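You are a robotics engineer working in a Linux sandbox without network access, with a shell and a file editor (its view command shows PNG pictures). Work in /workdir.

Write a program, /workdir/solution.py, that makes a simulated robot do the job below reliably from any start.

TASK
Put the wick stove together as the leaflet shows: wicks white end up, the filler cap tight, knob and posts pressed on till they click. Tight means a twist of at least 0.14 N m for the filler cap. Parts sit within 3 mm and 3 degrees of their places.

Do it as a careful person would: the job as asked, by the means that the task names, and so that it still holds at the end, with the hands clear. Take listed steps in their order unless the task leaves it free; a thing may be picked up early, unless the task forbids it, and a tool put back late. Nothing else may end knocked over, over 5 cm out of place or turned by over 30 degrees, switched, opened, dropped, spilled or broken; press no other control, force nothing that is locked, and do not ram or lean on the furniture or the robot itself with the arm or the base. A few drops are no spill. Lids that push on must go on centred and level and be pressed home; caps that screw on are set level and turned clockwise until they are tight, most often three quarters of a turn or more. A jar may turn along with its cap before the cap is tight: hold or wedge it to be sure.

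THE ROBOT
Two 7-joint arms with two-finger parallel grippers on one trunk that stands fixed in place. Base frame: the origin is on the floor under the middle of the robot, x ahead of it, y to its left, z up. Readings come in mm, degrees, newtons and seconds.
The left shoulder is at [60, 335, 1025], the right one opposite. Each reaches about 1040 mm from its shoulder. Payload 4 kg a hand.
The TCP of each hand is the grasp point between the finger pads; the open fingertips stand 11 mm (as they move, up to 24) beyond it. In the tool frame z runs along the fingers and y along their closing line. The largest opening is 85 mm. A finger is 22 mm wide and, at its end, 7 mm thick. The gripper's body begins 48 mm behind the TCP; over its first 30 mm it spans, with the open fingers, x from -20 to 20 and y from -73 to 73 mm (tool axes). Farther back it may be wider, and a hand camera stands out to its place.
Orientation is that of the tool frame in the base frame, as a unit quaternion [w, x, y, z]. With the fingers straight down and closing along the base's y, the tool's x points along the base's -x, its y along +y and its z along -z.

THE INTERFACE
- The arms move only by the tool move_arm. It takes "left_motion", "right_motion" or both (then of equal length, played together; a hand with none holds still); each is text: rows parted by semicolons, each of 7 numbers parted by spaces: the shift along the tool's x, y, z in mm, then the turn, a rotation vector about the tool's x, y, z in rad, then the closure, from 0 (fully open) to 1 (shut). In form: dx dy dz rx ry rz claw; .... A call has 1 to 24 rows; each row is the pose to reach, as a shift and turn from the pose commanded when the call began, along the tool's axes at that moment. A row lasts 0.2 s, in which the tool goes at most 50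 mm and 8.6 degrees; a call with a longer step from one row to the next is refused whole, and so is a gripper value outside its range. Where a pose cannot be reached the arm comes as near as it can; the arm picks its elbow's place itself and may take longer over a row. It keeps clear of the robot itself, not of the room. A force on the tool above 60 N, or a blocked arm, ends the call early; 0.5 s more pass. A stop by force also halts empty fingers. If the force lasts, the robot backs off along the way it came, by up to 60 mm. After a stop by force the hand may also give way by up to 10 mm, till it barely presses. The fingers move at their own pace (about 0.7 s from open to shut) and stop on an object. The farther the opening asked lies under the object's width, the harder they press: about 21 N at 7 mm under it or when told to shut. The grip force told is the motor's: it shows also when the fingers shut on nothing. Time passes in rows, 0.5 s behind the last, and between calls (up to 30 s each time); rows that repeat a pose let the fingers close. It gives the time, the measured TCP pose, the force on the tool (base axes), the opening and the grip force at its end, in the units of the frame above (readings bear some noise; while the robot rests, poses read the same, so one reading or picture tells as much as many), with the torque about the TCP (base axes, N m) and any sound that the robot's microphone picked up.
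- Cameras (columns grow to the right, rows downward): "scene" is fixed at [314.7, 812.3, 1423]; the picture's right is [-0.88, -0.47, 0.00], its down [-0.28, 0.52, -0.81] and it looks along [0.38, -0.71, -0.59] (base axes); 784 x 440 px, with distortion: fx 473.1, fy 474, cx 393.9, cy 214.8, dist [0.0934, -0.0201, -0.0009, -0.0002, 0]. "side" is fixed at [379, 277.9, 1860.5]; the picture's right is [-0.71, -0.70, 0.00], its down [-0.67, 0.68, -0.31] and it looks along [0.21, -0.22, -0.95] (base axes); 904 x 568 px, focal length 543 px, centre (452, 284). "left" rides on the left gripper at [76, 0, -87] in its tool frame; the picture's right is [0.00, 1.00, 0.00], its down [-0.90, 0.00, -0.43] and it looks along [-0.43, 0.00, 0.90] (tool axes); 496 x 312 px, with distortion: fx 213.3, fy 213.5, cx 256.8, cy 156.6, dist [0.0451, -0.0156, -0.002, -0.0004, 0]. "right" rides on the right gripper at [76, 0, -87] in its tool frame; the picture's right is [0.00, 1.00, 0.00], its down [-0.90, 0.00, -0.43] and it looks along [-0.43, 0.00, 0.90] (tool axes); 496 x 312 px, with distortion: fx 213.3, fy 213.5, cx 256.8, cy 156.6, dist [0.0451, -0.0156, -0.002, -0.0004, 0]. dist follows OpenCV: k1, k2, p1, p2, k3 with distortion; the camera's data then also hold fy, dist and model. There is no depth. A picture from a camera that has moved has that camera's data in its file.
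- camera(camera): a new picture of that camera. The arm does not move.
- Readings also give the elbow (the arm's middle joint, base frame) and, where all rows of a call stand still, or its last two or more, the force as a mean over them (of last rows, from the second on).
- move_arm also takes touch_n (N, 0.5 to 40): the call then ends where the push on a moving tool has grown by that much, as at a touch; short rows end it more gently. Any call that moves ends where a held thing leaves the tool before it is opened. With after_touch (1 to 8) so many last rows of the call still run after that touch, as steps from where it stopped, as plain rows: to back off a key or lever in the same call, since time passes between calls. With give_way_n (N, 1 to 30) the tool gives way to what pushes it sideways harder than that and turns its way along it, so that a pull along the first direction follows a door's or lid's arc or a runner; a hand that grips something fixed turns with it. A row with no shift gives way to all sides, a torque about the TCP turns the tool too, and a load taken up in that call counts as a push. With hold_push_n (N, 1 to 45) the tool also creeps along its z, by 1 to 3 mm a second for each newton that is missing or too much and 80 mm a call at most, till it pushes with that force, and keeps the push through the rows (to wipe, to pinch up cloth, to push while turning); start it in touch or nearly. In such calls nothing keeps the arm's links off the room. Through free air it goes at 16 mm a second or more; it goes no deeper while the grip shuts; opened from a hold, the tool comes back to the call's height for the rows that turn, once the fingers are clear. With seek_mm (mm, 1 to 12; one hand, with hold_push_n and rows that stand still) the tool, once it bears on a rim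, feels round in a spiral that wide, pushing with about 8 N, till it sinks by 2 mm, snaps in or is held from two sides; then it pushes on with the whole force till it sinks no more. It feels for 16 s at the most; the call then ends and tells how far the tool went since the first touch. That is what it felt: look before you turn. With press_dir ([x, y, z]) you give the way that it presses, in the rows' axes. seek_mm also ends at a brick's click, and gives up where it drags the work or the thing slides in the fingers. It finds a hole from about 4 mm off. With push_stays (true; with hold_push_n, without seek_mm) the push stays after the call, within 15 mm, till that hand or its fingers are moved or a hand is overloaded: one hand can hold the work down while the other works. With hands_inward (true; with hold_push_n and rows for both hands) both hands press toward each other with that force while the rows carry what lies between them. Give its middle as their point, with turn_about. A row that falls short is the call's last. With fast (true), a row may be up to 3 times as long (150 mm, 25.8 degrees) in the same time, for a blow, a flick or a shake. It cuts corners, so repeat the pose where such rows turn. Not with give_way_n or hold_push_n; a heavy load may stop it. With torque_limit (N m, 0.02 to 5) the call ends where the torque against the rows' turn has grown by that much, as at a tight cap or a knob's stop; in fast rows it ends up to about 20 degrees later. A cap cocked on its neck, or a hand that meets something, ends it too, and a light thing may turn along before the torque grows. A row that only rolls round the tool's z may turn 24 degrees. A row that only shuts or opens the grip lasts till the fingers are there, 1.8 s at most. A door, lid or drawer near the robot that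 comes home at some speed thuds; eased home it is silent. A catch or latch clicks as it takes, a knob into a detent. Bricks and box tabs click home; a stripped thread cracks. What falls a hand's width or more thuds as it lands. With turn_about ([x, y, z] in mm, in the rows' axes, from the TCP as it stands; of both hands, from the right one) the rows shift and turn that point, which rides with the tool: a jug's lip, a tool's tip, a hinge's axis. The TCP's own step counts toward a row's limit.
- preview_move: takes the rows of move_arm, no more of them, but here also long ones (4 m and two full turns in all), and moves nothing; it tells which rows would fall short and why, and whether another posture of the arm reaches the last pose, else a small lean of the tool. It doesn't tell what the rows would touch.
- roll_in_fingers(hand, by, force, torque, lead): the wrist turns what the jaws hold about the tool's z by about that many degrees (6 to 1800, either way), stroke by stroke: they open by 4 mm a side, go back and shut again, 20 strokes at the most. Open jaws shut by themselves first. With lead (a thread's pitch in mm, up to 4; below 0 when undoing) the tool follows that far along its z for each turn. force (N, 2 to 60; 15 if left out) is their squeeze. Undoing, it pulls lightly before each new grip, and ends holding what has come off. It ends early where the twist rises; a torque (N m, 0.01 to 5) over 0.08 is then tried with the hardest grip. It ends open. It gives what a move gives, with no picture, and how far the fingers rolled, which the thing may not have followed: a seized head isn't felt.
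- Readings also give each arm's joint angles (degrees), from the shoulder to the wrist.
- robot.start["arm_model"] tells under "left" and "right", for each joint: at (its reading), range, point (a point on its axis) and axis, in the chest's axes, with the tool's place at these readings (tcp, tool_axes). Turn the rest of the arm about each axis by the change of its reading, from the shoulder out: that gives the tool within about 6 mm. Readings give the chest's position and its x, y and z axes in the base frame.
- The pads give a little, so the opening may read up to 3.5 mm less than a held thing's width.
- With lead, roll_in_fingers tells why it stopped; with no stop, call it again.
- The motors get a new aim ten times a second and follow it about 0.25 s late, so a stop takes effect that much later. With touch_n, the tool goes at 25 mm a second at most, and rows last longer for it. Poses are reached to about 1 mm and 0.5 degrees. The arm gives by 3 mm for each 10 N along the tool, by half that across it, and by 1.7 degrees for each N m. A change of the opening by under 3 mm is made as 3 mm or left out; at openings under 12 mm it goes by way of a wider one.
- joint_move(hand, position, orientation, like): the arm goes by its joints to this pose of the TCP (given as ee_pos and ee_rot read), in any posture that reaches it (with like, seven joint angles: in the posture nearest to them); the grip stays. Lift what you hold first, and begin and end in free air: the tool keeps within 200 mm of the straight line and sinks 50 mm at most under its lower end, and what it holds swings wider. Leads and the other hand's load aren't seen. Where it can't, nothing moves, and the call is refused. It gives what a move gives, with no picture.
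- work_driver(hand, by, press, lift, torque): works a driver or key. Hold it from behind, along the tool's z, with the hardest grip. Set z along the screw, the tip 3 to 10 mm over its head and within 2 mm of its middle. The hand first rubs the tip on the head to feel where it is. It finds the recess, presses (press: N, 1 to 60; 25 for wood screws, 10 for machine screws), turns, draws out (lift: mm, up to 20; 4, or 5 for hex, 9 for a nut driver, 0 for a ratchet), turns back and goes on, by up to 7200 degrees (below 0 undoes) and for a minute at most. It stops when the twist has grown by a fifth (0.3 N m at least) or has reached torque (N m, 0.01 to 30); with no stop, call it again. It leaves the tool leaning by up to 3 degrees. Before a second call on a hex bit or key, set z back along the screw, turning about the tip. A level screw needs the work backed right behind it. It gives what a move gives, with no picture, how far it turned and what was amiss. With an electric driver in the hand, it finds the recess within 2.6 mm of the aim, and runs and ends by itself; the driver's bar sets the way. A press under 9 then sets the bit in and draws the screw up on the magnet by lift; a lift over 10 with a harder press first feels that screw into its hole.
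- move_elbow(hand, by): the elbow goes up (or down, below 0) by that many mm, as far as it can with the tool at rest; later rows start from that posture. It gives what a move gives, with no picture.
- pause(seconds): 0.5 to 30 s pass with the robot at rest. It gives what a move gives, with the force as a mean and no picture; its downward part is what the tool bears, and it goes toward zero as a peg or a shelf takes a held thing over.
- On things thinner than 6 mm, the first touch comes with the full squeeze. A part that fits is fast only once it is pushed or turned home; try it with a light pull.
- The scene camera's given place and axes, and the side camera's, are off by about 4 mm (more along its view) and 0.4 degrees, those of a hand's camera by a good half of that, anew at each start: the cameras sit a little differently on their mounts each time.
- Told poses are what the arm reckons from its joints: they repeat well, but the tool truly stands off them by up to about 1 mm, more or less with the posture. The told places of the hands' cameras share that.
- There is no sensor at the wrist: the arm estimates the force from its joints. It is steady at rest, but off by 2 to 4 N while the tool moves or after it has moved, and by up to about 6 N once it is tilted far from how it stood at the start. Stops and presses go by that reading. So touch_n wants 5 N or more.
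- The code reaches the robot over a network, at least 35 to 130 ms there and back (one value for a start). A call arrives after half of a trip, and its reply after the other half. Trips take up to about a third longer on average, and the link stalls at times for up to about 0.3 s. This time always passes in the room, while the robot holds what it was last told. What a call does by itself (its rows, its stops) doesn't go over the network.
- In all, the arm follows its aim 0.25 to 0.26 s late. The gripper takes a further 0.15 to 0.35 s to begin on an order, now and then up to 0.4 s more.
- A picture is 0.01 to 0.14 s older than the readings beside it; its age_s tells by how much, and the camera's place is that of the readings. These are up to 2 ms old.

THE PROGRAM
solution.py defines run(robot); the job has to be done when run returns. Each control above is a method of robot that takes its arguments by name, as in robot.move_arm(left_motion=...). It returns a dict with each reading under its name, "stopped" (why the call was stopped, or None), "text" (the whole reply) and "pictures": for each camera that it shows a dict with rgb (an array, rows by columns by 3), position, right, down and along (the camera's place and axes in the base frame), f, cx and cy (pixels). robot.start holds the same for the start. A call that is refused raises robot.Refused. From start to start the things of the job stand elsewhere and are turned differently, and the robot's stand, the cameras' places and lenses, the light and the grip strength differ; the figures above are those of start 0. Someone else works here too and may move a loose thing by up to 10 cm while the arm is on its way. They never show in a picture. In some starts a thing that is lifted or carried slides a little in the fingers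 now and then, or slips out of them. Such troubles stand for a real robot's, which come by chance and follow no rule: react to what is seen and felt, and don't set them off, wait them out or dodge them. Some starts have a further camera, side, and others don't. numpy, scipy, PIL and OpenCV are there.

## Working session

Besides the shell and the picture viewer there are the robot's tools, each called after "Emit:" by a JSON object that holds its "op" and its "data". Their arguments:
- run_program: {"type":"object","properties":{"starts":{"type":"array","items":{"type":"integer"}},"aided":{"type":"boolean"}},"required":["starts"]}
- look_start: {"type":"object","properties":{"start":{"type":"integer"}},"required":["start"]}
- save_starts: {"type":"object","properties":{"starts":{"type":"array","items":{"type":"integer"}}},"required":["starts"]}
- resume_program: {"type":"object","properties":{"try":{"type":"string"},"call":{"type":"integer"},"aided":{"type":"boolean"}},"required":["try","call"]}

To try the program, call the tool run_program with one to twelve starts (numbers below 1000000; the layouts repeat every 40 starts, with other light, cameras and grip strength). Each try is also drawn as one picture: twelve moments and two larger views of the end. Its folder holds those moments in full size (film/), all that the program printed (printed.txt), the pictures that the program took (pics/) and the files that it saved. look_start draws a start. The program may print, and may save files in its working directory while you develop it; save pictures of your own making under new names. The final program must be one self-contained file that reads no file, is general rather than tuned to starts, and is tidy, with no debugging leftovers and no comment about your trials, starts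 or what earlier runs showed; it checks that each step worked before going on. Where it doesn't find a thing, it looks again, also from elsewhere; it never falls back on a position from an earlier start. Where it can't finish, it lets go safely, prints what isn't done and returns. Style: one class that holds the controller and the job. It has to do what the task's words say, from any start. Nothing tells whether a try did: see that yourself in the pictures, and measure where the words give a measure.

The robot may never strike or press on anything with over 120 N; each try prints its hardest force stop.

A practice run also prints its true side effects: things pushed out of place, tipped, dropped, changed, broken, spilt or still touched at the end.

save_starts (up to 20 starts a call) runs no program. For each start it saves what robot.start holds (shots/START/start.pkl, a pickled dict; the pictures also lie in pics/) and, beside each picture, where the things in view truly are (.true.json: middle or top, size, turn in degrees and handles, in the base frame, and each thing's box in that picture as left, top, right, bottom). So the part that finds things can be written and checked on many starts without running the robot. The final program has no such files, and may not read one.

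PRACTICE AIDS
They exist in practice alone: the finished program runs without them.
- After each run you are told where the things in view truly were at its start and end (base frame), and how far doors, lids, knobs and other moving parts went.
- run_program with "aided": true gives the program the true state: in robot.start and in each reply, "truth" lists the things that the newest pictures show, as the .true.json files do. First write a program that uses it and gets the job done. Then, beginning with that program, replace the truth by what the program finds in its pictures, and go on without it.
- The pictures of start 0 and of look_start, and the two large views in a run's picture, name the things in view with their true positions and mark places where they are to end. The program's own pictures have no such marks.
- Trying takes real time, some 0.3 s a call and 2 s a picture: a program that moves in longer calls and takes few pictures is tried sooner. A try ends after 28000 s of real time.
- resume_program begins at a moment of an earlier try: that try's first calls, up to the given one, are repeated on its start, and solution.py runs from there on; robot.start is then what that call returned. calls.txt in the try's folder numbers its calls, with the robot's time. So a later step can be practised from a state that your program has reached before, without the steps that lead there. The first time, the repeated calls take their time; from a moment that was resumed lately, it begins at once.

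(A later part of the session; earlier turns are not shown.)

```bash
cd /workdir && ls && wc -l src/* && cat build.sh && cat src/g_job.py
```

```text
base.py
base2.py
both.sh
build.sh
cal0.pkl
cal10.pkl
cal17.pkl
collect.py
dev.py
ed.py
geo.py
h_dev.py
ims.py
lib.py
m1.py
m2.py
m3.py
m4.py
m5.py
m6.py
m7.py
m8.py
meas.py
mont.py
pics
runs
rv.py
shots
solution.py
src
start0
stove17.pkl
t1.py
t2.py
t3.py
v
w1.py
w10.py
w2.py
w3.py
w4.py
w5.py
w6.py
w7.py
w8.py
w9.py
x1.py
x2.py
x3.py
x4.py
x5.py
x6.py
x7.py
y1.py
y2.py
y3.py
y4.py
z1.py
z10.py
z11.py
z12.py
z13.py
z14.py
z2.py
z3.py
z4.py
z5.py
z6.py
z7.py
z8.py
z9.py
  160 src/a_geo.py
  158 src/b_models.py
   55 src/c_robot.py
  144 src/d_views.py
  291 src/e_search.py
  231 src/f_plan.py
  590 src/g_job.py
 1629 total
#!/bin/sh
cd /workdir
if [ "$1" = final ]; then cat src/*.py > solution.py; else cat src/*.py h_dev.py > solution.py; fi
python -c "import ast;ast.parse(open('solution.py').read())" && wc -l solution.py


# ------------------------------------------------------------------ the job

class Trouble(Exception):
    """Something went otherwise than planned."""


class Missing(Trouble):
    """A part is not where it was thought to be."""


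class StoveAssembly:
    """The controller of both arms, and the job that it does."""

    ATTEMPTS = 9
    FOUND = 0.18        # the least evidence for a thing in close views
    PRESENT = 0.12      # the least evidence for a thing where it is expected
    TOUCH = 7           # N
    CLICK = 26          # N
    TIGHT = 0.2         # N m
    TAPS = [(0, 0), (2, 0), (-2, 0), (0, 1.7), (0, -1.7), (4, 0), (-4, 0)]      # along and across the pads

    def __init__(self, robot):
        self.robot, self.reading = robot, robot.start
        chest = np.array(robot.start["chest position"])
        self.arms = [Record(name=name, side=side, shoulder=chest + [60, 335 * side, 0], parked=False, opening=OPEN,
                            load=None, mount=CAMERA, white=None) for name, side in zip(HANDS, (1, -1))]
        self.things, self.stove, self.bench, self.backdrop = [], None, None, None
        self.steps = [Record(name=name, seat=seat, done=False) for name, seat in STEPS]
        self.outlooks, self.reference, self.stands = [], [], []

    # -------------------------------------------------------------- the steps

    def run(self):
        try:
            self.take_stock()
            for name in dict.fromkeys(step.name for step in self.steps):
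                if MODELS[name].rod:
                    self.find_rods(name)
                while self.open_steps(name):
                    self.complete(name)
        except Exception as trouble:
            print(f"Stopped: {trouble}.")
        self.withdraw()
        left = [step.name for step in self.steps if not step.done]
        print("Not done: " + ", ".join(left) + "." if left else "The stove is put together.")

    def open_steps(self, name):
        return [step for step in self.steps if step.name == name and not step.done]

    def open_seats(self, name):
        return [self.stove.pose @ step.seat for step in self.open_steps(name)]

    def complete(self, name):
        """Work until one more part of a kind is seen to be fitted, finding it anew after each trouble."""
        for _ in range(self.ATTEMPTS):
            part = min((thing for thing in self.loose() if thing.name == name),
                       key=lambda thing: (thing.setbacks > 2, thing.sure, norm(middle(thing) - middle(self.stove))))
            try:
                self.bring(part)
                return self.secure(part)
            except (Trouble, self.robot.Refused) as trouble:
                print(f"{part.name}: {trouble}.")
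                self.empty_hands()
                part.setbacks += 1
                part.sure, part.lost = False, part.lost or isinstance(trouble, Missing) or part.setbacks % 3 == 0
        raise Trouble(f"the {name} could not be fitted")

    def bring(self, part):
        """Get a part onto a seat, laying it down in between if it can't be turned upright in one go."""
        if not part.sure:
            self.locate(part)
        if self.step_of(part):
            return
        plan = self.plan_fitting(part, self.others(part))
        if not plan:
            self.lay_aside(part)
            self.locate(part)
            plan = self.plan_fitting(part, self.others(part))
        if not plan:
            raise Trouble("there is no way to take it")
        self.pick(part, plan)
        self.insert(plan.arm, plan)
        if part.shape.clicks:
            part.fast = self.press(plan.arm)
        self.release(plan.arm)
        self.confirm(part, plan.arm)

    def secure(self, part):
        """Finish the step of a part that is on its seat."""
        step = self.step_of(part)
        if not step:
            raise Trouble("it doesn't sit on its seat")
        if part.name == "filler cap":
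            self.tighten(part)
        elif part.shape.clicks and not part.fast:
            self.press_from_above(part)
        part.seated, part.views, step.done = True, [], True

    def step_of(self, part):
        """The open step on whose seat a part is."""
        for step in self.open_steps(part.name):
            if misfit(part.shape, part.pose, self.stove.pose @ step.seat) < 1:
                return step
        return None

    # -------------------------------------------------------------- what stands where

    def loose(self):
        return [thing for thing in self.things if thing.name in dict(STEPS) and not thing.seated]

    def others(self, part=None):
        return [thing for thing in self.things if thing is not part and not thing.lost]

    def region(self, centre, reach, height=0):
        """The corners of a space to search: on the table round a centre, and up to a height over the board."""
        x, y, level = self.stove.pose[:3, 3]
        low, high = np.clip([centre[:2] - reach, centre[:2] + reach], (x - 255, y - 650), (x + 205, y + 475))
        return np.r_[low, level - BOARD_THICKNESS], np.r_[high, level + height]

    def everywhere(self, height=0):
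        return self.region(middle(self.stove), np.inf, height)

    def take_stock(self):
        """Find the stove, the two blocks with their wicks and posts, and the other parts."""
        self.place_stove(self.find_stove())
        shape, rough = self.stove.shape, self.stove.pose[:3, 3]
        for arm, (x, y) in product(self.arms, [(-70, 400), (100, 340), (100, 120), (-70, 110)]):
            self.outlooks.append(self.outlook([arm], rough[None] + [x, arm.side * y, 0], 410, 10))
        views = self.survey()
        self.place_stove(search(shape, views, rough - [40, 40, 24], rough + [40, 40, 24], [])[0])
        edges = apply(self.stove.pose, shape.edges[:, :3])
        close = [self.look_from(*self.outlook([arm], edges, 270, 25)) for arm in self.arms[::-1]]
        self.place_stove(fitted(shape, self.stove.pose, views + close, [3, 3, 3, 0.01, 0.01, 2]))
        if evidence(shape, self.stove.pose, close) < self.FOUND:
            raise Trouble("the stove isn't where it seemed to be")
        for name in ("wick rack", "post rack", "heat shield", "pan support", "outer chimney", "inner chimney",
                     "flame spreader", "filler cap", "knob"):
            shape = MODELS[name]
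            region = self.region(middle(self.stove) - [45, 0, 0], (155, 375)) if shape.level else self.everywhere()
            self.things.append(make_thing(name, search(shape, views, *region, self.things)[0]))

    def find_rods(self, name):
        """Look closely at the block of wicks or posts, and keep views of the bench from before any of them is taken."""
        rack = next(thing for thing in self.things if thing.name == f"{name} rack")
        for _ in range(self.ATTEMPTS):
            try:
                self.locate(rack)
                break
            except Missing:
                rack.lost = True
        else:
            raise Trouble(f"the {name}s are nowhere to be seen")
        rods = [make_thing(name, rack.pose @ shift(*stand)) for stand in STANDS[name]]
        for rod in rods:
            rod.sure, rod.views = True, rack.views
        self.things = [thing for thing in self.things if thing is not rack] + [make_thing(f"{name} block", rack.pose)] + rods
        self.stands = [make_thing(name, rod.pose) for rod in rods]
        self.reference = self.survey()

    def find_stove(self):
        """A rough pose of the stove from the first pictures or, failing that, from new ones."""
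        pictures = self.robot.start["pictures"]
        for arm in self.arms:
            self.rest(arm)
        for x in (450, 600, None):
            views = [make_view(pictures[name], camera_pose(pictures[name]), tool, OPEN) for name, tool in
                     [("scene", None)] + [(hand, camera_pose(pictures[hand]) @ inv(CAMERA)) for hand in HANDS]]
            for view in views:
                view.white = board_colour([view])
            pose, score = search(MODELS["stove"], views, [400, -350, 690], [950, 350, 790], [])
            if score > 0.15:
                return pose
            if x:
                for arm in self.arms:
                    self.rest(arm, shift(x, 200 * arm.side, 1100) @ turn(y=-20) @ turn(z=180) @ DOWN)
                pictures = {name: self.robot.camera(camera=name)["pictures"][name] for name in ("scene", *HANDS)}
                for arm in self.arms:
                    self.rest(arm)
        raise Trouble("the stove is nowhere to be seen")

    def place_stove(self, pose):
        board = shift(*pose[:3, 3])
        self.stove, self.backdrop = make_thing("stove", pose), make_thing("backdrop", board)
        self.bench = make_thing("bench", board)
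        self.things = [self.stove, self.bench]

    def locate(self, part):
        """Find a part from close by. A lost one is first looked for in the holes near it, then all round."""
        shape, seats, wide = part.shape, self.open_seats(part.name), []
        if shape.rod and self.find_in_holes(part, seats):
            return
        if part.lost or shape.rod:
            wide = self.survey()
            self.update_others(part, wide)
            regions = [self.region(middle(part), 130, top(self.stove) - self.stove.pose[2, 3])]
            regions += [self.everywhere(20)] * bool(part.decoys)
            part.pose, _ = max((search(shape, wide, *region, self.others(part), seats, part.decoys)
                                for region in regions), key=lambda pair: pair[1])
            part.lost = False
        part.views = self.look_closely([part])
        height = max(0, bottom(part) - self.stove.pose[2, 3]) + 15 * bool(wide)
        region = self.region(middle(part), 30 if shape.rod else 60, height)
        pose, score = search(shape, part.views + wide * shape.rod, *region, self.others(part), seats)
        self.require(part, score, self.FOUND, "it isn't where it seemed to be")
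        part.pose, part.sure = shift(z=max(0, -clearance(shape, pose, [self.bench]))) @ pose, True

    @staticmethod
    def require(part, score, least, complaint):
        """Give a place up if too little speaks for the part there; the more often it was missed, the less will do."""
        if score < least * max(0.92 ** len(part.decoys), 0.7):
            part.decoys.append(middle(part))
            raise Missing(complaint)

    def find_in_holes(self, rod, seats):
        """Whether a lost rod stands in one of the empty holes near where it was last."""
        holes = [make_thing(rod.name, pose) for pose in seats] + self.stands
        holes = [hole for hole in holes if norm((middle(hole) - middle(rod))[:2]) < 45
                 and clearance(rod.shape, hole.pose, [thing for thing in self.others(rod) if thing.name == rod.name]) > 0]
        if not holes:
            return False
        views, known = self.look_closely(holes), self.others(rod)
        poses = [fitted(rod.shape, hole.pose, views, [1, 1, 0.5, 1.5, 1.5, 0.1], blockers=known) for hole in holes]
        scores = [presence(rod.shape, pose, views, known) for pose in poses]
        if max(scores) > self.FOUND:
            rod.pose, rod.views, rod.sure, rod.lost = poses[np.argmax(scores)], views, True, False
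        return rod.sure

    def update_others(self, part, views):
        """Follow the loose parts that somebody has moved."""
        for thing in self.loose():
            if thing is not part and not thing.shape.rod:
                known = self.others(thing)
                pose, score = search(thing.shape, views, *self.region(middle(thing), 110), known)
                if score > 1.5 * evidence(thing.shape, thing.pose, views, 0, known):
                    thing.pose, thing.sure = pose, False

    # -------------------------------------------------------------- looking

    def outlook(self, arms, target, distance, *wishes):
        for extra in (0, 60, 140):
            found = plan_look(arms, target, distance + extra, self.others() + [self.backdrop], *wishes)
            if found:
                return found
        raise Trouble("it is out of the hands' sight")

    def survey(self):
        """Views of the whole bench, always from the same places. The first ones also calibrate the cameras."""
        shots = []
        for arm, tool in self.outlooks:
            self.travel(arm, tool, OPEN)
            shots.append(self.shoot(arm))
        for arm in self.arms:
            if arm.white is None:
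                own = [shot for shot in shots if shot.arm is arm]
                arm.mount = calibrate([shot.picture for shot in own], own[0].opening)
                arm.white = board_colour([self.develop(shot) for shot in own])
        views = [self.develop(shot) for shot in shots]
        for view in views:
            view.trust = np.where(shows_table(view, self.bench), 1, 0.4).astype(np.float16)
        for view, old in zip(views, self.reference):
            view.before = old, self.stove.pose[2, 3] + 28
        return views

    def look_closely(self, things):
        """Two views of some things from new sides."""
        points = np.concatenate([apply(thing.pose, thing.shape.spots) for thing in things])
        axis = things[0].pose[:3, 2] if things[0].shape.mouth else None
        views = things[0].views[-1:]
        for _ in range(2):
            place = self.outlook(self.arms, points, 175 + 0.4 * np.ptp(points, axis=0).max(), 30, views, axis)
            views.append(self.look_from(*place))
        return views[-2:]

    def look_from(self, arm, tool):
        self.travel(arm, tool, OPEN)
        return self.look(arm)

    def look(self, arm):
        return self.develop(self.shoot(arm))

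    def shoot(self, arm):
        picture = self.robot.camera(camera=arm.name)["pictures"][arm.name]
        tool = camera_pose(picture) @ inv(CAMERA)
        tool[:3, 3] = self.tool(arm)[:3, 3]
        return Record(arm=arm, picture=picture, tool=tool, opening=self.width(arm))

    @staticmethod
    def develop(shot):
        view = make_view(shot.picture, shot.tool @ shot.arm.mount, shot.tool, shot.opening)
        view.white = shot.arm.white
< truncated lines 377-387 >
...oad.part.shape, self.others(load.part)
        pads = tool @ shift(z=fingertip(load.grip.width) - load.grip.depth)
        pivot = shift(*pads[:3, 3]) @ swing(tool[:3, 2], -UP) @ shift(*-tool[:3, 3]) @ tool
        blind = shape.rod and angle(view.eye - load.part.pose[:3, 3], UP) < 7
        sigma = [0.3, 0.2, 0.1, 0.2, 0.15, 0.4] if blind else [0.6, 0.2, 0.9, 0.4, 2, 0.4]
        slides = np.array([0] if shape.rod else [0, 4, 8])
        poses = np.array([fitted(shape, pose, [view], sigma, reaches=(6, 4, 3, 2, 1.5, 1.5),
                                 blockers=known, pivot=pivot) for pose in shift(z=-slides) @ tool @ load.hold])
        load.part.pose = poses[np.argmax(evidence(shape, poses, [view], 0, known) * (1 - slides / 34))]
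        load.hold = inv(tool) @ load.part.pose
        return unit(load.part.pose[:3, 3] - view.eye)

    def confirm(self, part, arm):
        """See where a part that was just let go has come to rest."""
        view, known = self.look(arm), self.others(part)
        motion = self.register(view)
        pose = fitted(part.shape, motion @ part.pose, [view], [1, 1, 1, 1, 1, 0.5], blockers=known)
        part.pose, part.views = inv(motion) @ pose, [view]
        if not part.fast and presence(part.shape, pose, [view], known) < self.PRESENT:
            raise Missing("it can't be seen on its seat")

    # -------------------------------------------------------------- handling parts

    def plan(self, part, target, known, drops=(0,)):
        return (plan_transfer(self.arms, part, target, known + [self.backdrop], drops)
                or plan_transfer(self.arms, part, target, known, drops))

    def plan_fitting(self, part, known):
        """The plan for the first open seat that is easy to get to, or else the best one."""
        plans = []
        for seat in self.open_seats(part.name):
            plans += filter(None, [self.plan(part, seat, known, part.shape.drops)])
            if plans and plans[-1].cost < 3.5:
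                break
        return min(plans, key=lambda plan: plan.cost, default=None)

    def pick(self, part, plan):
        """Take a last look at a part from just behind the grasp, then take it."""
        arm, shape, known = plan.arm, part.shape, self.others(part)
        self.travel(arm, plan.pose @ plan.grasp @ shift(z=-HOVER), plan.opening)
        view = self.look(arm)
        sigma = [1.5, 1.5, 0.5, 1, 1, 1] if abs(plan.pose[2, 2]) > 0.995 else [1.5, 1.5, 1.5, 2, 2, 2]
        part.pose = fitted(shape, plan.pose, [view] + part.views, sigma, blockers=known)
        self.require(part, presence(shape, part.pose, [view], known), self.PRESENT, "it is no longer in its place")
        grasp = part.pose @ plan.grasp
        self.go(arm, grasp @ shift(z=-HOVER + 10))
        if self.go(arm, grasp, 4, self.TOUCH) and norm((self.tool(arm) - grasp)[:3, 3]) > 2.5:
            self.go(arm, grasp @ shift(z=-HOVER))
            raise Missing("the fingers met something on their way")
        if shape.rod and abs(part.pose[2, 2]) < 0.3:      # it lies, and is pinched best from the ground up
            self.go(arm, shift(z=-4) @ grasp, 1, self.TOUCH)
            self.go(arm, shift(z=0.5) @ self.tool(arm))
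        x, _, z = (inv(self.tool(arm)) @ grasp)[:3, 3]
        self.set_fingers(arm, 0)
        if not self.holds(arm, plan.grip):
            self.set_fingers(arm, max(plan.opening, self.width(arm) + 6))
            self.go(arm, grasp @ shift(z=-HOVER))
            raise Missing("the fingers missed it")
        arm.load = Record(part=part, grip=plan.grip, hold=shift(x, 0, z) @ inv(plan.grasp), home=self.tool(arm))

    def holds(self, arm, grip):
        return self.width(arm) > 1 and abs(self.width(arm) - grip.width) < 3.5

    @staticmethod
    def carrying(arm, pose, height=0):
        """The tool pose that has the load at a height over a pose."""
        return shift(z=height) @ pose @ inv(arm.load.hold)

    def insert(self, arm, plan):
        """Line the load up over its seat by sight and lower it by feel, trying a little aside if it meets the rim."""
        part, shape = arm.load.part, arm.load.part.shape
        over = shift(z=shape.rise) @ plan.goal
        self.travel(arm, self.carrying(arm, over))
        for _ in range(2):
            if shape.rod:
                self.go(arm, self.carrying(arm, plan_showing(arm, over, self.others(part))), 10)
            ray = self.sight(arm)
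            self.go(arm, self.carrying(arm, over), 10)
            self.go(arm, self.carrying(arm, plan.goal, shape.entry + 7), 4, self.TOUCH)
            goal = self.register(self.look(arm)) @ plan.goal
            across = self.tool(arm)[:3, 1]
            for x, y in self.TAPS:
                aim = shift(*x * np.cross(across, UP) + y * across) @ goal
                self.go(arm, self.carrying(arm, aim, shape.entry + 4), 5, self.TOUCH)
                self.go(arm, self.carrying(arm, aim, plan.drop or -8), 1.3, self.TOUCH)
                height = (part.pose - goal)[2, 3]
                if height < plan.drop + (8 if shape.rod else 3):
                    part.pose = plan.goal
                    return
                if shape.rod and 2.5 < abs(height - shape.entry) < 12:
                    arm.load.hold = inv(self.tool(arm)) @ shift(*ray * (shape.entry - height) / ray[2]) @ part.pose
                self.go(arm, shift(z=4) @ self.tool(arm))
            self.go(arm, self.carrying(arm, over), 10)
        raise Trouble("it doesn't go onto its seat")

    def press(self, arm):
        """Push straight down from a light touch; tells whether that gave a click."""
        pose = arm.load and arm.load.part.pose
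        self.go(arm, shift(z=-21) @ self.tool(arm), 1, self.CLICK)
        if arm.load:
            arm.load.part.pose = pose
        return "snap" in self.reading["text"]

    def release(self, arm):
        """Take the push off the load, let go of it and draw back."""
        load, arm.load = arm.load, None
        push = self.reading[f"{arm.name}_contact_force"][2]
        if push > 5:
            self.call(arm, inv(self.tool(arm)) @ shift(z=[0.7 * (push - 3)] * 2) @ self.tool(arm))
        self.set_fingers(arm, load.grip.release)
        self.go(arm, self.tool(arm) @ shift(z=-HOVER), 10)

    def lay_aside(self, part):
        """Set a part down on a free spot of the board, turned so that it can be taken to its seat from there."""
        shape, known = part.shape, self.others(part)
        spots = self.stove.pose[:3, 3] + grid(span(-185, 60, 20), span(-390, 390, 20), [0])
        gaps = separation(known[:1] + known[2:], spots + 15 * UP, shape.radius + 70)
        spot = spots[np.argmax(gaps - norm(spots - [520, 0, spots[0, 2]], axis=1) / 20)]
        options = []
        for rotation in [np.eye(4)] + list(turn(z=np.arange(0, 360, 45)) @ turn(y=90)):
            points = apply(rotation, shape.points - shape.middle)
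            pose = shift(*spot - points[:, 2].min() * UP) @ rotation @ shift(*-shape.middle)
            first = self.plan(part, pose, known)
            second = first and self.plan_fitting(make_thing(part.name, pose), known)
            if second:
                options.append((first.cost + second.cost, first))
        if not options:
            raise Trouble("there is no way to take it")
        plan = min(options, key=lambda option: option[0])[1]
        self.pick(part, plan)
        self.set_down(plan.arm, self.carrying(plan.arm, plan.goal))

    def set_down(self, arm, tool):
        self.travel(arm, shift(z=15) @ tool)
        self.go(arm, shift(z=-4) @ tool, 1.3, self.TOUCH)
        self.release(arm)

    def upright_tool(self, part, height, opening, stroke=0):
        """The arm and upright tool pose that suit best to work on a part, with the fingertips at a height on it."""
        centre = shift(*apply(part.pose, height * UP[None])[0])
        tools = centre @ turn(z=np.arange(0, 360, 5)) @ DOWN @ shift(z=-fingertip(opening))
        swept = tools[:, None] @ turn(z=span(0, stroke, 30))
        gaps = room(swept, opening + 10, self.others(part)).min(1)
        costs = [effort(arm, swept, HOVER).max(1) + crowding(gaps) - gaps / 10 + 0.3 * arm.parked for arm in self.arms]
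        which, index = np.unravel_index(np.argmin(costs), np.shape(costs))
        if np.isinf(costs[which][index]):
            raise Trouble("it is out of reach")
        return self.arms[which], tools[index]

    def press_from_above(self, part):
        """Press a part home with the fingertips on its shoulder."""
        pin = 6 * part.shape.rod
        arm, tool = self.upright_tool(part, part.shape.clicks + 3, pin)
        self.travel(arm, shift(z=HOVER) @ tool, pin and 24)
        self.go(arm, tool, 4, self.TOUCH)
        self.set_fingers(arm, 0)
        self.go(arm, shift(z=-9) @ tool, 1.3, self.TOUCH)
        part.fast = self.press(arm)
        self.go(arm, shift(z=8) @ tool)
        self.set_fingers(arm, pin and 24)
        self.go(arm, shift(z=HOVER) @ tool)
        if not part.fast:
            raise Trouble("it doesn't click")

    def tighten(self, cap):
        """Screw the cap down in short strokes, which keep the fingers off the burner, till it twice stands the twist."""
        seat = self.stove.pose @ shift(*NECK, 90)
        cap.pose = seat
        arm, tool = self.upright_tool(cap, -2, 30, 65)
        self.travel(arm, shift(z=HOVER) @ tool, 42)
        tool = self.register(self.look(arm)) @ tool
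        self.go(arm, shift(z=HOVER - 10) @ tool)
        if self.go(arm, tool, 4, self.TOUCH):
            raise Trouble("the fingers met something on their way")
        stops = 0
        for _ in range(32):
            self.reading = self.robot.roll_in_fingers(hand=arm.name, by=60, force=20, torque=self.TIGHT, lead=2)
            stops = stops + 1 if self.reading["stopped"] else 0
            self.set_fingers(arm, 39)
            self.go(arm, tool)
            if stops == 3:
                break
        self.go(arm, shift(z=HOVER) @ tool)
        if stops < 3:
            raise Trouble("it doesn't come tight")
        cap.pose = shift(z=-6) @ seat
        self.confirm(cap, arm)

    def empty_hands(self):
        """Set back whatever a hand still holds or, failing that, lower it onto what is under it."""
        for arm in self.arms:
            with suppress(Trouble):
                if arm.load:
                    self.set_down(arm, arm.load.home)
            with suppress(Trouble):
                if arm.load:
                    drop = bottom(arm.load.part) - bottom(self.stove) + BOARD_THICKNESS
                    self.go(arm, shift(z=-drop) @ self.tool(arm), 4, self.TOUCH)
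            if arm.load:
                self.release(arm)

    def withdraw(self):
        try:
            self.empty_hands()
            for arm in self.arms:
                self.park(arm)
        except (Trouble, self.robot.Refused) as trouble:
            print(f"A hand is not clear: {trouble}.")

    # -------------------------------------------------------------- moving

    def tool(self, arm):
        pose = shift(*self.reading[f"{arm.name}_ee_pos"])
        pose[:3, :3] = Rotation.from_quat(np.roll(self.reading[f"{arm.name}_ee_rot"], -1)).as_matrix()
        return pose

    def width(self, arm):
        return self.reading[f"{arm.name}_grip_width"]

    def call(self, arm, steps, **options):
        """One call of move_arm, with steps from where the tool is. Notices when the load is gone."""
        rows = np.c_[steps[:, :3, 3], np.radians(rotation_vector(steps)), np.full(len(steps), 1 - arm.opening / OPEN)]
        text = "; ".join(" ".join(f"{value:.4f}" for value in row) for row in rows)
        self.reading = self.robot.move_arm(**{f"{arm.name}_motion": text}, **options)
        arm.parked, stopped = False, self.reading["stopped"] or ""
        if arm.load:
            arm.load.part.pose = self.tool(arm) @ arm.load.hold
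            if "left the tool" in stopped or not self.holds(arm, arm.load.grip):
                arm.load.part.lost, arm.load = True, None
                raise Missing("it slipped out of the fingers")
        return stopped

    def follow(self, arm, tools, touch=None):
        """Pass through tool poses and come to rest. Tells whether a touch of that many N ended the move."""
        for first in range(0, len(tools), 23):
            part = tools[first:first + 23]
            stopped = self.call(arm, inv(self.tool(arm)) @ np.r_[part, part[-1:]], **({"touch_n": touch} if touch else {}))
            if touch and "as much as was asked" in stopped:
                return True
            if stopped or norm((self.tool(arm) - part[-1])[:3, 3]) > 12 + (touch or 0) / 2:
                raise Trouble("the arm didn't get there")
        return False

    def go(self, arm, goal, step=35, touch=None):
        return self.follow(arm, interpolate(arm, [self.tool(arm), goal], step), touch)

    def set_fingers(self, arm, opening):
        arm.opening = opening
        self.call(arm, np.array([np.eye(4)] * 2))

    def travel(self, arm, goal, opening=None):
        """Rise, cross over everything, and come down with care. Loose parts may have been moved to anywhere."""
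        for other in self.arms:
            if other is not arm:
                self.park(other)
        load = arm.load
        opening = self.width(arm) if opening is None else opening
        known = self.others(load and load.part)
        floor = max([top(thing) for thing in self.loose() if not (thing.shape.rod or thing.lost)]
                    + [self.stove.pose[2, 3] + thing.shape.height * thing.lost for thing in self.things])
        points = apply(load.hold, load.part.shape.points) if load else np.zeros((0, 3))
        route = plan_route(arm, self.tool(arm), goal, max(opening, self.width(arm)), points, known, floor)
        if route[0, 2, 3] > self.tool(arm)[2, 3] + 1:
            self.go(arm, route[0], 20 if load else 35)
        arm.opening = arm.opening if load else opening
        self.follow(arm, interpolate(arm, [self.tool(arm), *route[1:]], 35))
        if route[-1, 2, 3] > goal[2, 3] + 1 and self.go(arm, goal, 20, 10):
            raise Trouble("the hand met something on its way")

    @staticmethod
    def resting_pose(arm):
        return shift(380, 480 * arm.side, 1080) @ turn(z=180) @ DOWN

    def park(self, arm):
        if not arm.parked:
            self.travel(arm, self.resting_pose(arm), OPEN)
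            self.rest(arm)

    def rest(self, arm, tool=None):
        """Go by the joints, through free air, to a posture with the elbow up and the wrist unwound."""
        arm.parked, tool = tool is None, self.resting_pose(arm) if tool is None else tool
        orientation = np.roll(Rotation.from_matrix(tool[:3, :3]).as_quat(), 1)
        self.reading = self.robot.joint_move(hand=arm.name, position=tool[:3, 3].tolist(), orientation=orientation.tolist(),
                                             like=[0, 10, 0, 90, 0, 80, 0])


def run(robot):
    StoveAssembly(robot).run()
```

```bash
cd /workdir && sed -n 255,285p src/g_job.py; cat src/a_geo.py src/b_models.py src/c_robot.py
```

```text
            if arm.white is None:
                own = [shot for shot in shots if shot.arm is arm]
                arm.mount = calibrate([shot.picture for shot in own], own[0].opening)
                arm.white = board_colour([self.develop(shot) for shot in own])
        views = [self.develop(shot) for shot in shots]
        for view in views:
            view.trust = np.where(shows_table(view, self.bench), 1, 0.4).astype(np.float16)
        for view, old in zip(views, self.reference):
            view.before = old, self.stove.pose[2, 3] + 28
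        return views

    def look_closely(self, things):
        """Two views of some things from new sides."""
        points = np.concatenate([apply(thing.pose, thing.shape.spots) for thing in things])
        axis = things[0].pose[:3, 2] if things[0].shape.mouth else None
        views = things[0].views[-1:]
        for _ in range(2):
            place = self.outlook(self.arms, points, 175 + 0.4 * np.ptp(points, axis=0).max(), 30, views, axis)
            views.append(self.look_from(*place))
        return views[-2:]

    def look_from(self, arm, tool):
        self.travel(arm, tool, OPEN)
        return self.look(arm)

    def look(self, arm):
        return self.develop(self.shoot(arm))

    def shoot(self, arm):
        picture = self.robot.camera(camera=arm.name)["pictures"][arm.name]
        tool = camera_pose(picture) @ inv(CAMERA)
"""Put the wick stove together with two arms and their hand cameras.

Every thing is a rigid model made of tubes and boxes. The same models serve to
find the things in the pictures and to keep the hands clear of them. Lengths
are in mm, angles in degrees, and a pose is a 4 x 4 matrix in the base frame.
"""
from contextlib import suppress
from functools import lru_cache
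from itertools import combinations, islice, product
from types import SimpleNamespace as Record

import cv2
import numpy as np
from numpy.linalg import inv, norm
from scipy import ndimage
from scipy.spatial.transform import Rotation


# ------------------------------------------------------------------ poses

def shift(x=0, y=0, z=0):
    """Pure translation(s); the arguments broadcast."""
    v = np.stack(np.broadcast_arrays(x, y, z), -1)
    pose = np.tile(np.eye(4), v.shape[:-1] + (1, 1))
    pose[..., :3, 3] = v
    return pose


def turn(x=0, y=0, z=0):
    """Pure rotation(s) by a rotation vector; the arguments broadcast."""
    v = np.stack(np.broadcast_arrays(x, y, z), -1).astype(float)
    pose = np.tile(np.eye(4), v.shape[:-1] + (1, 1))
    matrices = Rotation.from_rotvec(v.reshape(-1, 3), degrees=True).as_matrix()
    pose[..., :3, :3] = matrices.reshape(v.shape[:-1] + (3, 3))
    return pose


def apply(pose, points):
    return points @ np.swapaxes(pose[..., :3, :3], -1, -2) + pose[..., None, :3, 3]


def unit(v):
    return v / (norm(v, axis=-1, keepdims=True) + 1e-9)


def angle(a, b):
    return np.degrees(np.arccos(np.clip((unit(a) * unit(b)).sum(-1), -1, 1)))


def rotation_vector(pose):
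    return Rotation.from_matrix(pose[..., :3, :3]).as_rotvec(degrees=True)


def swing(a, b):
    """The shortest rotation(s) from direction a to direction b."""
    v = unit(np.cross(a, b) + [1e-7, 0, 0]) * angle(a, b)[..., None]
    return turn(*np.moveaxis(v, -1, 0))


def polar(radius, degrees):
    return radius * np.cos(np.radians(degrees)), radius * np.sin(np.radians(degrees))


def grid(*axes):
    return np.stack(np.meshgrid(*axes, indexing="ij"), -1).reshape(-1, len(axes))


def span(low, high, step):
    return np.linspace(low, high, int(np.ceil((high - low) / step)) + 1)


def directions(step):
    """Unit vectors all round, about `step` degrees apart, with straight up, level and straight down among them."""
    return np.array([(*polar(across, a), up) for up, across in zip(*polar(1, np.arange(0, 181, step)))
                     for a in np.linspace(0, 360, max(1, round(360 * across / step)), endpoint=False)])


UP = np.array([0, 0, 1.0])
DOWN = turn(y=180)      # the tool with its fingers straight down


# ------------------------------------------------------------------ solids

def tube(outer, low, high, inner=0, at=(0, 0), colour=None):
    return Record(round=True, inner=inner, outer=outer, low=low, high=high,
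                  pose=shift(*at), back=shift(-at[0], -at[1]), colour=colour)


def box(xs, ys, zs, yaw=0, colour=None):
    low, high = np.sort([xs, ys, zs], axis=1).T
    return Record(round=False, low=low, high=high, pose=turn(z=yaw), back=turn(z=-yaw), colour=colour)


def skin(solid, step, inset=False):
    """Points all over a solid's surface, about `step` apart, or just under it."""
    cut = inset * np.minimum(2, (solid.high - solid.low) / 3)
    low, high = solid.low + cut, solid.high - cut
    if solid.round:
        outer = solid.outer - inset * min(2, (solid.outer - solid.inner) / 2)
        rings = [(r, z) for r in span(solid.inner, outer, step) for z in span(low, high, step)
                 if r == outer or z in (low, high)]
        points = np.array([(*polar(r, a), z) for r, z in rings
                           for a in np.arange(0, 360, 360 / np.ceil(1 + 6.3 * r / step))])
    else:
        points = grid(*(span(a, b, step) for a, b in zip(low, high)))
        points = points[((points == low) | (points == high)).any(1)]
    return apply(solid.pose, points)


def distance(solid, points):
    """Signed distance of points from a solid."""
    x, y, z = apply(solid.back, points).T
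    if solid.round:
        r = np.hypot(x, y)
        radial = np.maximum(r - solid.outer, solid.inner - r) if solid.inner else r - solid.outer
        out = np.array([radial, np.maximum(solid.low - z, z - solid.high)])
    else:
        out = np.array([np.maximum(a - v, v - b) for v, a, b in zip((x, y, z), solid.low, solid.high)])
    return norm(np.maximum(out, 0), axis=0) + np.minimum(out.max(0), 0)


def hides(solid, points, eye, slack=0.4):
    """Whether a solid lies between points and the eye."""
    p = apply(solid.back, points)
    d = apply(solid.back, eye) - p + 1e-9
    axes = slice(2, 3) if solid.round else slice(0, 3)
    t0, t1 = ((face - p[..., axes]) / d[..., axes] for face in (solid.low + slack, solid.high - slack))
    enter, leave = np.minimum(t0, t1).max(-1).clip(0), np.maximum(t0, t1).min(-1).clip(None, 1)
    if not solid.round:
        return enter < leave
    nearest = np.clip(-(p[..., 0] * d[..., 0] + p[..., 1] * d[..., 1]) / (d[..., 0] ** 2 + d[..., 1] ** 2),
                      enter, leave)
    r = [np.hypot(p[..., 0] + t * d[..., 0], p[..., 1] + t * d[..., 1]) for t in (nearest, enter, leave)]
    return (enter < leave) & (r[0] < solid.outer - slack) & (np.maximum(r[1], r[2]) > solid.inner + slack)


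def separation(things, points, horizon=70):
    """Signed distance of points from the nearest of some things, up to the horizon."""
    flat = points.reshape(-1, 3)
    gaps = np.full(len(flat), float(horizon))
    low, high = flat.min(0, initial=np.inf), flat.max(0, initial=-np.inf)
    for thing in things:
        centre, reach = middle(thing), thing.shape.radius + horizon
        if norm(centre - centre.clip(low, high)) < reach:
            near = ((flat - centre) ** 2).sum(1) < reach ** 2
            local = apply(inv(thing.pose), flat[near])
            gaps[near] = np.min([gaps[near]] + [distance(solid, local) for solid in thing.shape.solids], axis=0)
    return gaps.reshape(points.shape[:-1])


def middle(thing):
    return apply(thing.pose, thing.shape.middle[None])[0]


def bottom(thing):
    return apply(thing.pose, thing.shape.points)[:, 2].min()


def top(thing):
    return apply(thing.pose, thing.shape.points)[:, 2].max()


# ------------------------------------------------------------------ the things of the job

def ring(radius, z, at=(0, 0)):
    """Points on a level circle, each with the step to the next."""
    count = 2 * int(7 + 0.35 * radius)
    x, y = polar(radius, np.linspace(0, 360, count, endpoint=False))
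    return np.c_[at[0] + x, at[1] + y, z + 0 * x, 2 * np.pi / count * np.c_[-y, x, 0 * x]]


def line(start, end, step=6, pose=np.eye(4)):
    """Points on a straight edge, each with the step to the next."""
    start, end = apply(pose, np.array([start, end], float))
    count = int(2 + norm(end - start) / step)
    along = (np.arange(count)[:, None] + 0.5) / count
    return np.c_[start + along * (end - start), np.tile((end - start) / count, (count, 1))]


def frame(x, y, z):
    """The edges of a level rectangle with half sides x and y."""
    corners = [(x, y, z), (-x, y, z), (-x, -y, z), (x, -y, z)]
    return [line(corners[k - 1], corners[k]) for k in range(4)]


def model(solids, edges, cell=4, spin=0, level=False, reversible=False, rod=False, mouth=0, plain=False,
          grips=(), entry=0, rise=0, drops=(0,), clicks=0, sinks=0):
    """A rigid thing. The sides of its coloured tubes count as edges, too.

    cell: the step in which it is searched for     spin: the turn after which it looks the same (0 if round)
    level: it can only stand level                 reversible: its two ends are alike
    rod: it is thin and stands in holes            mouth: the radius within which its lower end is hollow
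    entry: how high over its seat it may touch     rise: how high over its seat it clears the stove's parts
    drops: heights from which it may be let go     clicks: the height of its shoulder, if it is pressed home
    sinks: how far it goes down as it is screwed   plain: only its silhouette shows
    """
    points = np.concatenate([skin(s, 2 * cell) for s in solids])
    centre = (points.min(0) + points.max(0)) / 2
    spots = np.concatenate([skin(s, cell, inset=True) for s in solids if s.colour == solids[0].colour or rod])
    spots = np.random.default_rng(0).permutation(spots)[:16 * cell - 20]
    return Record(solids=solids, edges=np.concatenate(edges), points=points, spots=spots, colour=solids[0].colour,
                  middle=centre, radius=norm(points - centre, axis=1).max(), height=points[:, 2].max(),
                  flip=shift(*centre) @ turn(y=180) @ shift(*-centre), cell=cell, spin=spin, level=level,
                  reversible=reversible, rod=rod, mouth=mouth, grips=grips, entry=entry, rise=rise, drops=drops,
                  clicks=clicks, sinks=sinks, plain=plain)


def grip(width, low, high, anchors, depth, x=0, y=0, yaw=0, release=None):
    """A line on a part, from height low to high, that the pads may take: at an anchor, `depth` behind their tips."""
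    return Record(width=width, low=low, high=high, anchors=anchors, depth=depth, x=x, y=y, yaw=yaw,
                  release=release or width + 8)


BOARD_THICKNESS = 12
BURNER = 106.7      # height of the burner's floor over the board
TANK = 62           # height at which wicks and posts rest
NECK, SPINDLE = (-48, 83), (-48, -83)
WICK_HOLES = [polar(38, 22.5 + 45 * k) for k in range(8)]
SOCKETS = [polar(90, a) for a in (60, 180, 300)]
STANDS = {"wick": grid([20, -20], [-54, -18, 18, 54]), "post": grid([0], [40, 0, -40])}      # in the two blocks

# Ranges of log(red / green), log(blue / green) and log(brightness), relative to the board.
# Steel mirrors what it stands on, so it has one range for the board and one for the table.
COLOURS = {
    "wood": [((0.13, 0.21), (-0.24, -0.12), (-1.0, -0.25))],
    "green": [((-0.8, -0.12), (-0.2, 0.05), (-1.8, -0.3))],
    "red": [((0.55, 1.5), (-0.2, 0.2), (-1.8, -0.2))],
    "brass": [((-0.1, 0.35), (-0.9, -0.4), (-1.0, 0.4))],
    "iron": [((-0.07, 0.04), (0.07, 0.2), (-2.2, -0.75))],
    "cotton": [((-0.03, 0.05), (-0.07, 0.05), (-0.55, 0.4))],
    "steel": [((-0.03, 0.1), (-0.14, 0.04), (-2.0, -0.45)), ((0.1, 0.4), (-0.45, -0.1), (-2.8, -1.25))],
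}

MODELS = {
    "stove": model(
        [tube(116.4, 0, 57, colour="green"), tube(104, 57, TANK + 1), tube(43, TANK, BURNER - 4),
         tube(67.9, BURNER - 4, BURNER), tube(67.9, BURNER, 114.5, 65), tube(25.5, BURNER, 114.5),
         tube(46.6, BURNER, 111.5, 44.5), tube(10.2, TANK, 95.4, at=NECK), tube(6.6, TANK, 87, at=SPINDLE),
         tube(3, 87, 96, at=SPINDLE)] + [tube(10.65, TANK, 77, 6.5, at) for at in SOCKETS],
        [ring(116.4, 57), ring(67.9, 114.5), ring(25, 114.5), ring(8.6, 95.4, NECK), ring(6.6, 87, SPINDLE)]
        + [ring(5.7, BURNER, at) for at in WICK_HOLES] + [ring(r, 77, at) for at in SOCKETS for r in (7.8, 10.65)],
        spin=360, level=True, cell=8),
    "bench": model([box((-225, 135), (-430, 430), (-BOARD_THICKNESS, 0)),
                    box((-250, 500), (-800, 470), (-400, -BOARD_THICKNESS))], frame(1, 1, 0), cell=100),
    "wick block": model([box((-36, 36), (-70, 70), (0, 25), colour="wood")], frame(36, 70, 25) + frame(36, 70, 0),
                        spin=180, level=True),
    "post block": model([box((-16, 16), (-56, 56), (0, 35), colour="wood")], frame(16, 56, 35) + frame(16, 56, 0),
                        spin=180, level=True),
    "backdrop": model([box((200, 600), (-800, 470), (0, 120)), box((240, 600), (-800, 470), (120, 400))],
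                      frame(1, 1, 0), cell=100),
    "knob": model(
        [tube(13, 0, 13.5, colour="red"), tube(11, 13.5, 17, colour="red")],
        [ring(13, 0), ring(13, 13.5), ring(11, 17)],
        mouth=7, plain=True, grips=[grip(26, 0, 14, [9], 7)], entry=8, rise=20, clicks=17),
    "filler cap": model(
        [tube(15, 0, 16, 12.5, colour="brass"), tube(13.5, 13.5, 16, colour="brass")],
        [ring(15, 0), ring(14.5, 16), ring(12.5, 0), ring(12.5, 13.5)],
        mouth=11.5, grips=[grip(30, 0, 16, [9], 7)], entry=5.5, rise=18, sinks=6),
    "wick": model(
        [tube(3.8, 0, 40, colour="steel"), tube(3.8, 40, 64, colour="cotton")], [ring(3.8, z) for z in (0, 40, 64)],
        rod=True, grips=[grip(7.6, 25, 64, [55, 49, 43], 9, release=14)], entry=45, rise=70, drops=(10, 18, 26)),
    "inner chimney": model(
        [tube(29, 0, 85, 27.3, colour="steel")], [ring(r, z) for r in (29, 27.3) for z in (0, 85)],
        reversible=True, cell=5, grips=[grip(58, 0, 85, [70, 55], 13)], entry=8, rise=28),
    "flame spreader": model(
        [tube(26, 0, 6, colour="iron"), tube(29.6, 6, 8.5, colour="iron"), tube(6, 8.5, 26, colour="iron")],
        [ring(29.6, 8.5), ring(29.6, 6), ring(6, 26), ring(26, 0)],
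        grips=[grip(12, 10, 26, [18.5], 8), grip(59, 4, 10, [7], 5)], entry=6, rise=18),
    "outer chimney": model(
        [tube(49, 0, 90, 47.4, colour="steel")], [ring(r, z) for r in (49, 47.4) for z in (0, 90)],
        reversible=True, cell=6, grips=[grip(2, 0, 90, [84], 8, y=48.2, release=8)], entry=8, rise=116),
    "heat shield": model(
        [tube(64, 0, 105, 62.8, colour="green")], [ring(r, z) for r in (64, 62.8) for z in (0, 105)],
        reversible=True, cell=6, grips=[grip(2, 0, 105, [99], 7, y=63.4, release=9)], entry=8, rise=116),
    "post": model(
        [tube(6, 0, 155, colour="steel"), tube(3, 155, 164, colour="steel")], [ring(6, 0), ring(6, 155), ring(3, 162)],
        rod=True, grips=[grip(12, 60, 155, [138, 110, 84], 14)], entry=15, rise=27, clicks=155),
    "pan support": model(
        [tube(103.8, 0, 3, 72.7, colour="iron")]
        + [box((30, 103), (-1.8, 1.8), (3, 20), yaw, colour="iron") for yaw in range(0, 360, 60)],
        [ring(103.8, 3), ring(72.7, 3)] + [ring(4.2, 3, polar(90, a)) for a in (30, 150, 270)]
        + [line((30, y, z), (72, y, z), 8, turn(z=yaw)) for yaw in range(0, 360, 60) for y in (-1.8, 1.8) for z in (3, 20)],
        spin=120, cell=6, grips=[grip(3.6, 3, 20, [11], 9, x=39, yaw=yaw) for yaw in (0, 60)], entry=9, rise=20),
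}


def rack(rod):
    """The model of a block with a rod in each of its stands."""
    block, radius, height = MODELS[f"{rod} block"], MODELS[rod].solids[0].outer, MODELS[rod].height
    return model(block.solids + [tube(radius, block.height, height, at=at, colour="steel") for at in STANDS[rod]],
                 [block.edges] + [ring(radius, height, at)[::2] for at in STANDS[rod]], spin=180, level=True)


MODELS.update({f"{rod} rack": rack(rod) for rod in STANDS})

# The leaflet's steps in their order: a part and its seat on the stove.
STEPS = ([("knob", shift(*SPINDLE, 88)), ("filler cap", shift(*NECK, 90))]
         + [("wick", shift(*hole, TANK)) for hole in WICK_HOLES]
         + [("inner chimney", shift(z=BURNER)), ("flame spreader", shift(z=BURNER + 79)),
            ("outer chimney", shift(z=BURNER)), ("heat shield", shift(z=BURNER))]
         + [("post", shift(*socket, TANK)) for socket in SOCKETS]
         + [("pan support", shift(z=TANK + 155) @ turn(z=30))])


def make_thing(name, pose):
    """A thing where it stands. `sure`: it was seen there from close by; `lost`: it may be anywhere."""
    return Record(name=name, shape=MODELS[name], pose=pose, views=[], sure=False, lost=False, seated=False, fast=False,
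                  decoys=[], setbacks=0)


def misfit(shape, pose, seat):
    """How far a part is off a seat, in units of what is allowed: 3 mm and 3 degrees."""
    error = inv(seat) @ pose
    lean = angle(error[:3, 2] * (np.sign(error[2, 2]) if shape.reversible else 1), UP)
    twist = np.degrees(np.arctan2(error[1, 0], error[0, 0])) if shape.spin else 0
    twist = abs((twist + shape.spin / 2) % (shape.spin or 1) - shape.spin / 2)
    offset = apply(error, shape.middle[None])[0] - shape.middle
    return max(norm(offset - offset[2].clip(-shape.sinks, 0) * UP), lean, twist) / 3


# ------------------------------------------------------------------ the robot

HANDS = ("left", "right")
OPEN = 85.0
UPPER_ARM, FOREARM, WRIST = 420.8, 314.3, 310.0
CAMERA = shift(75.7, 0, -87) @ turn(y=-25.5) @ turn(z=90)      # nominal, in the tool frame


def fingertip(opening):
    """How far the fingertips stand beyond the TCP."""
    return np.sqrt(57.49 ** 2 - (opening / 2 - 5.7) ** 2) - 33.3


@lru_cache(maxsize=None)
def hand_model(opening):
    """The hand's solids, and points on it with the room that each one needs."""
    h, tip = opening / 2, fingertip(opening)
    fingers, bulk = [], []
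    for s in (-1, 1):
        fingers += [box((-11, 11), (s * h, s * (h + 7)), (tip - 8, tip)),
                    box((-11, 11), (s * h, s * (h + 13)), (tip - 38, tip - 6))]
        bulk += [box((-18, 18), (s * (h + 2), s * (h + 32)), (tip - 55, tip - 38)),
                 box((-16, 16), (s * (2 + 0.4 * h), s * (58 + 0.4 * h)), (-90, tip - 55))]
    bulk += [box((-20, 20), (-40, 40), (-100, -48)), box((20, 100), (-15, 15), (-115, -83)),
             box((-56, -30), (-20, 20), (-118, -82)), box((35, 82), (-47, 47), (-166, -138))]
    wrist = grid([0], [0], span(-WRIST, -135, 20))
    groups = [(skin(s, 4.5), 0) for s in fingers] + [(skin(s, 13), 4) for s in bulk] + [(wrist, 54)]
    return Record(fingers=fingers + bulk[:4], points=np.concatenate([p for p, _ in groups]),
                  room=np.concatenate([np.full(len(p), room) for p, room in groups]))


def arm_posture(shoulder, tools):
    """Wrist and elbow of the arm with its elbow up, for tool poses."""
    wrist = tools[..., :3, 3] - WRIST * tools[..., :3, 2]
    length = norm(wrist - shoulder, axis=-1, keepdims=True)
    out = (wrist - shoulder) / length
    along = (UPPER_ARM ** 2 - FOREARM ** 2 + length ** 2) / (2 * length)
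    rise = np.sqrt(np.maximum(UPPER_ARM ** 2 - along ** 2, 0))
    return wrist, shoulder + along * out + rise * unit(UP - out * out[..., 2:])


def strain(shoulder, tools):
    """How awkward tool poses are for the arm: 0 is easy, infinite is out of reach."""
    wrist, elbow = arm_posture(shoulder, tools)
    length, pointing = norm(wrist - shoulder, axis=-1), tools[..., :3, 2]
    bend = angle(wrist - elbow, pointing)
    roll = angle(np.cross(pointing, wrist - elbow), tools[..., :3, 1])
    cost = 0
    for value, easy, limit in ((length, 640, 722), (length, 400, 310), (bend, 92, 112), (bend, 45, 18),
                               (roll, 80, 140), (angle(pointing, -UP), 20, 62)):
        excess = np.maximum((value - easy) / (limit - easy), 0)
        cost = cost + np.where(excess > 1, np.inf, excess ** 2)
    return cost
```

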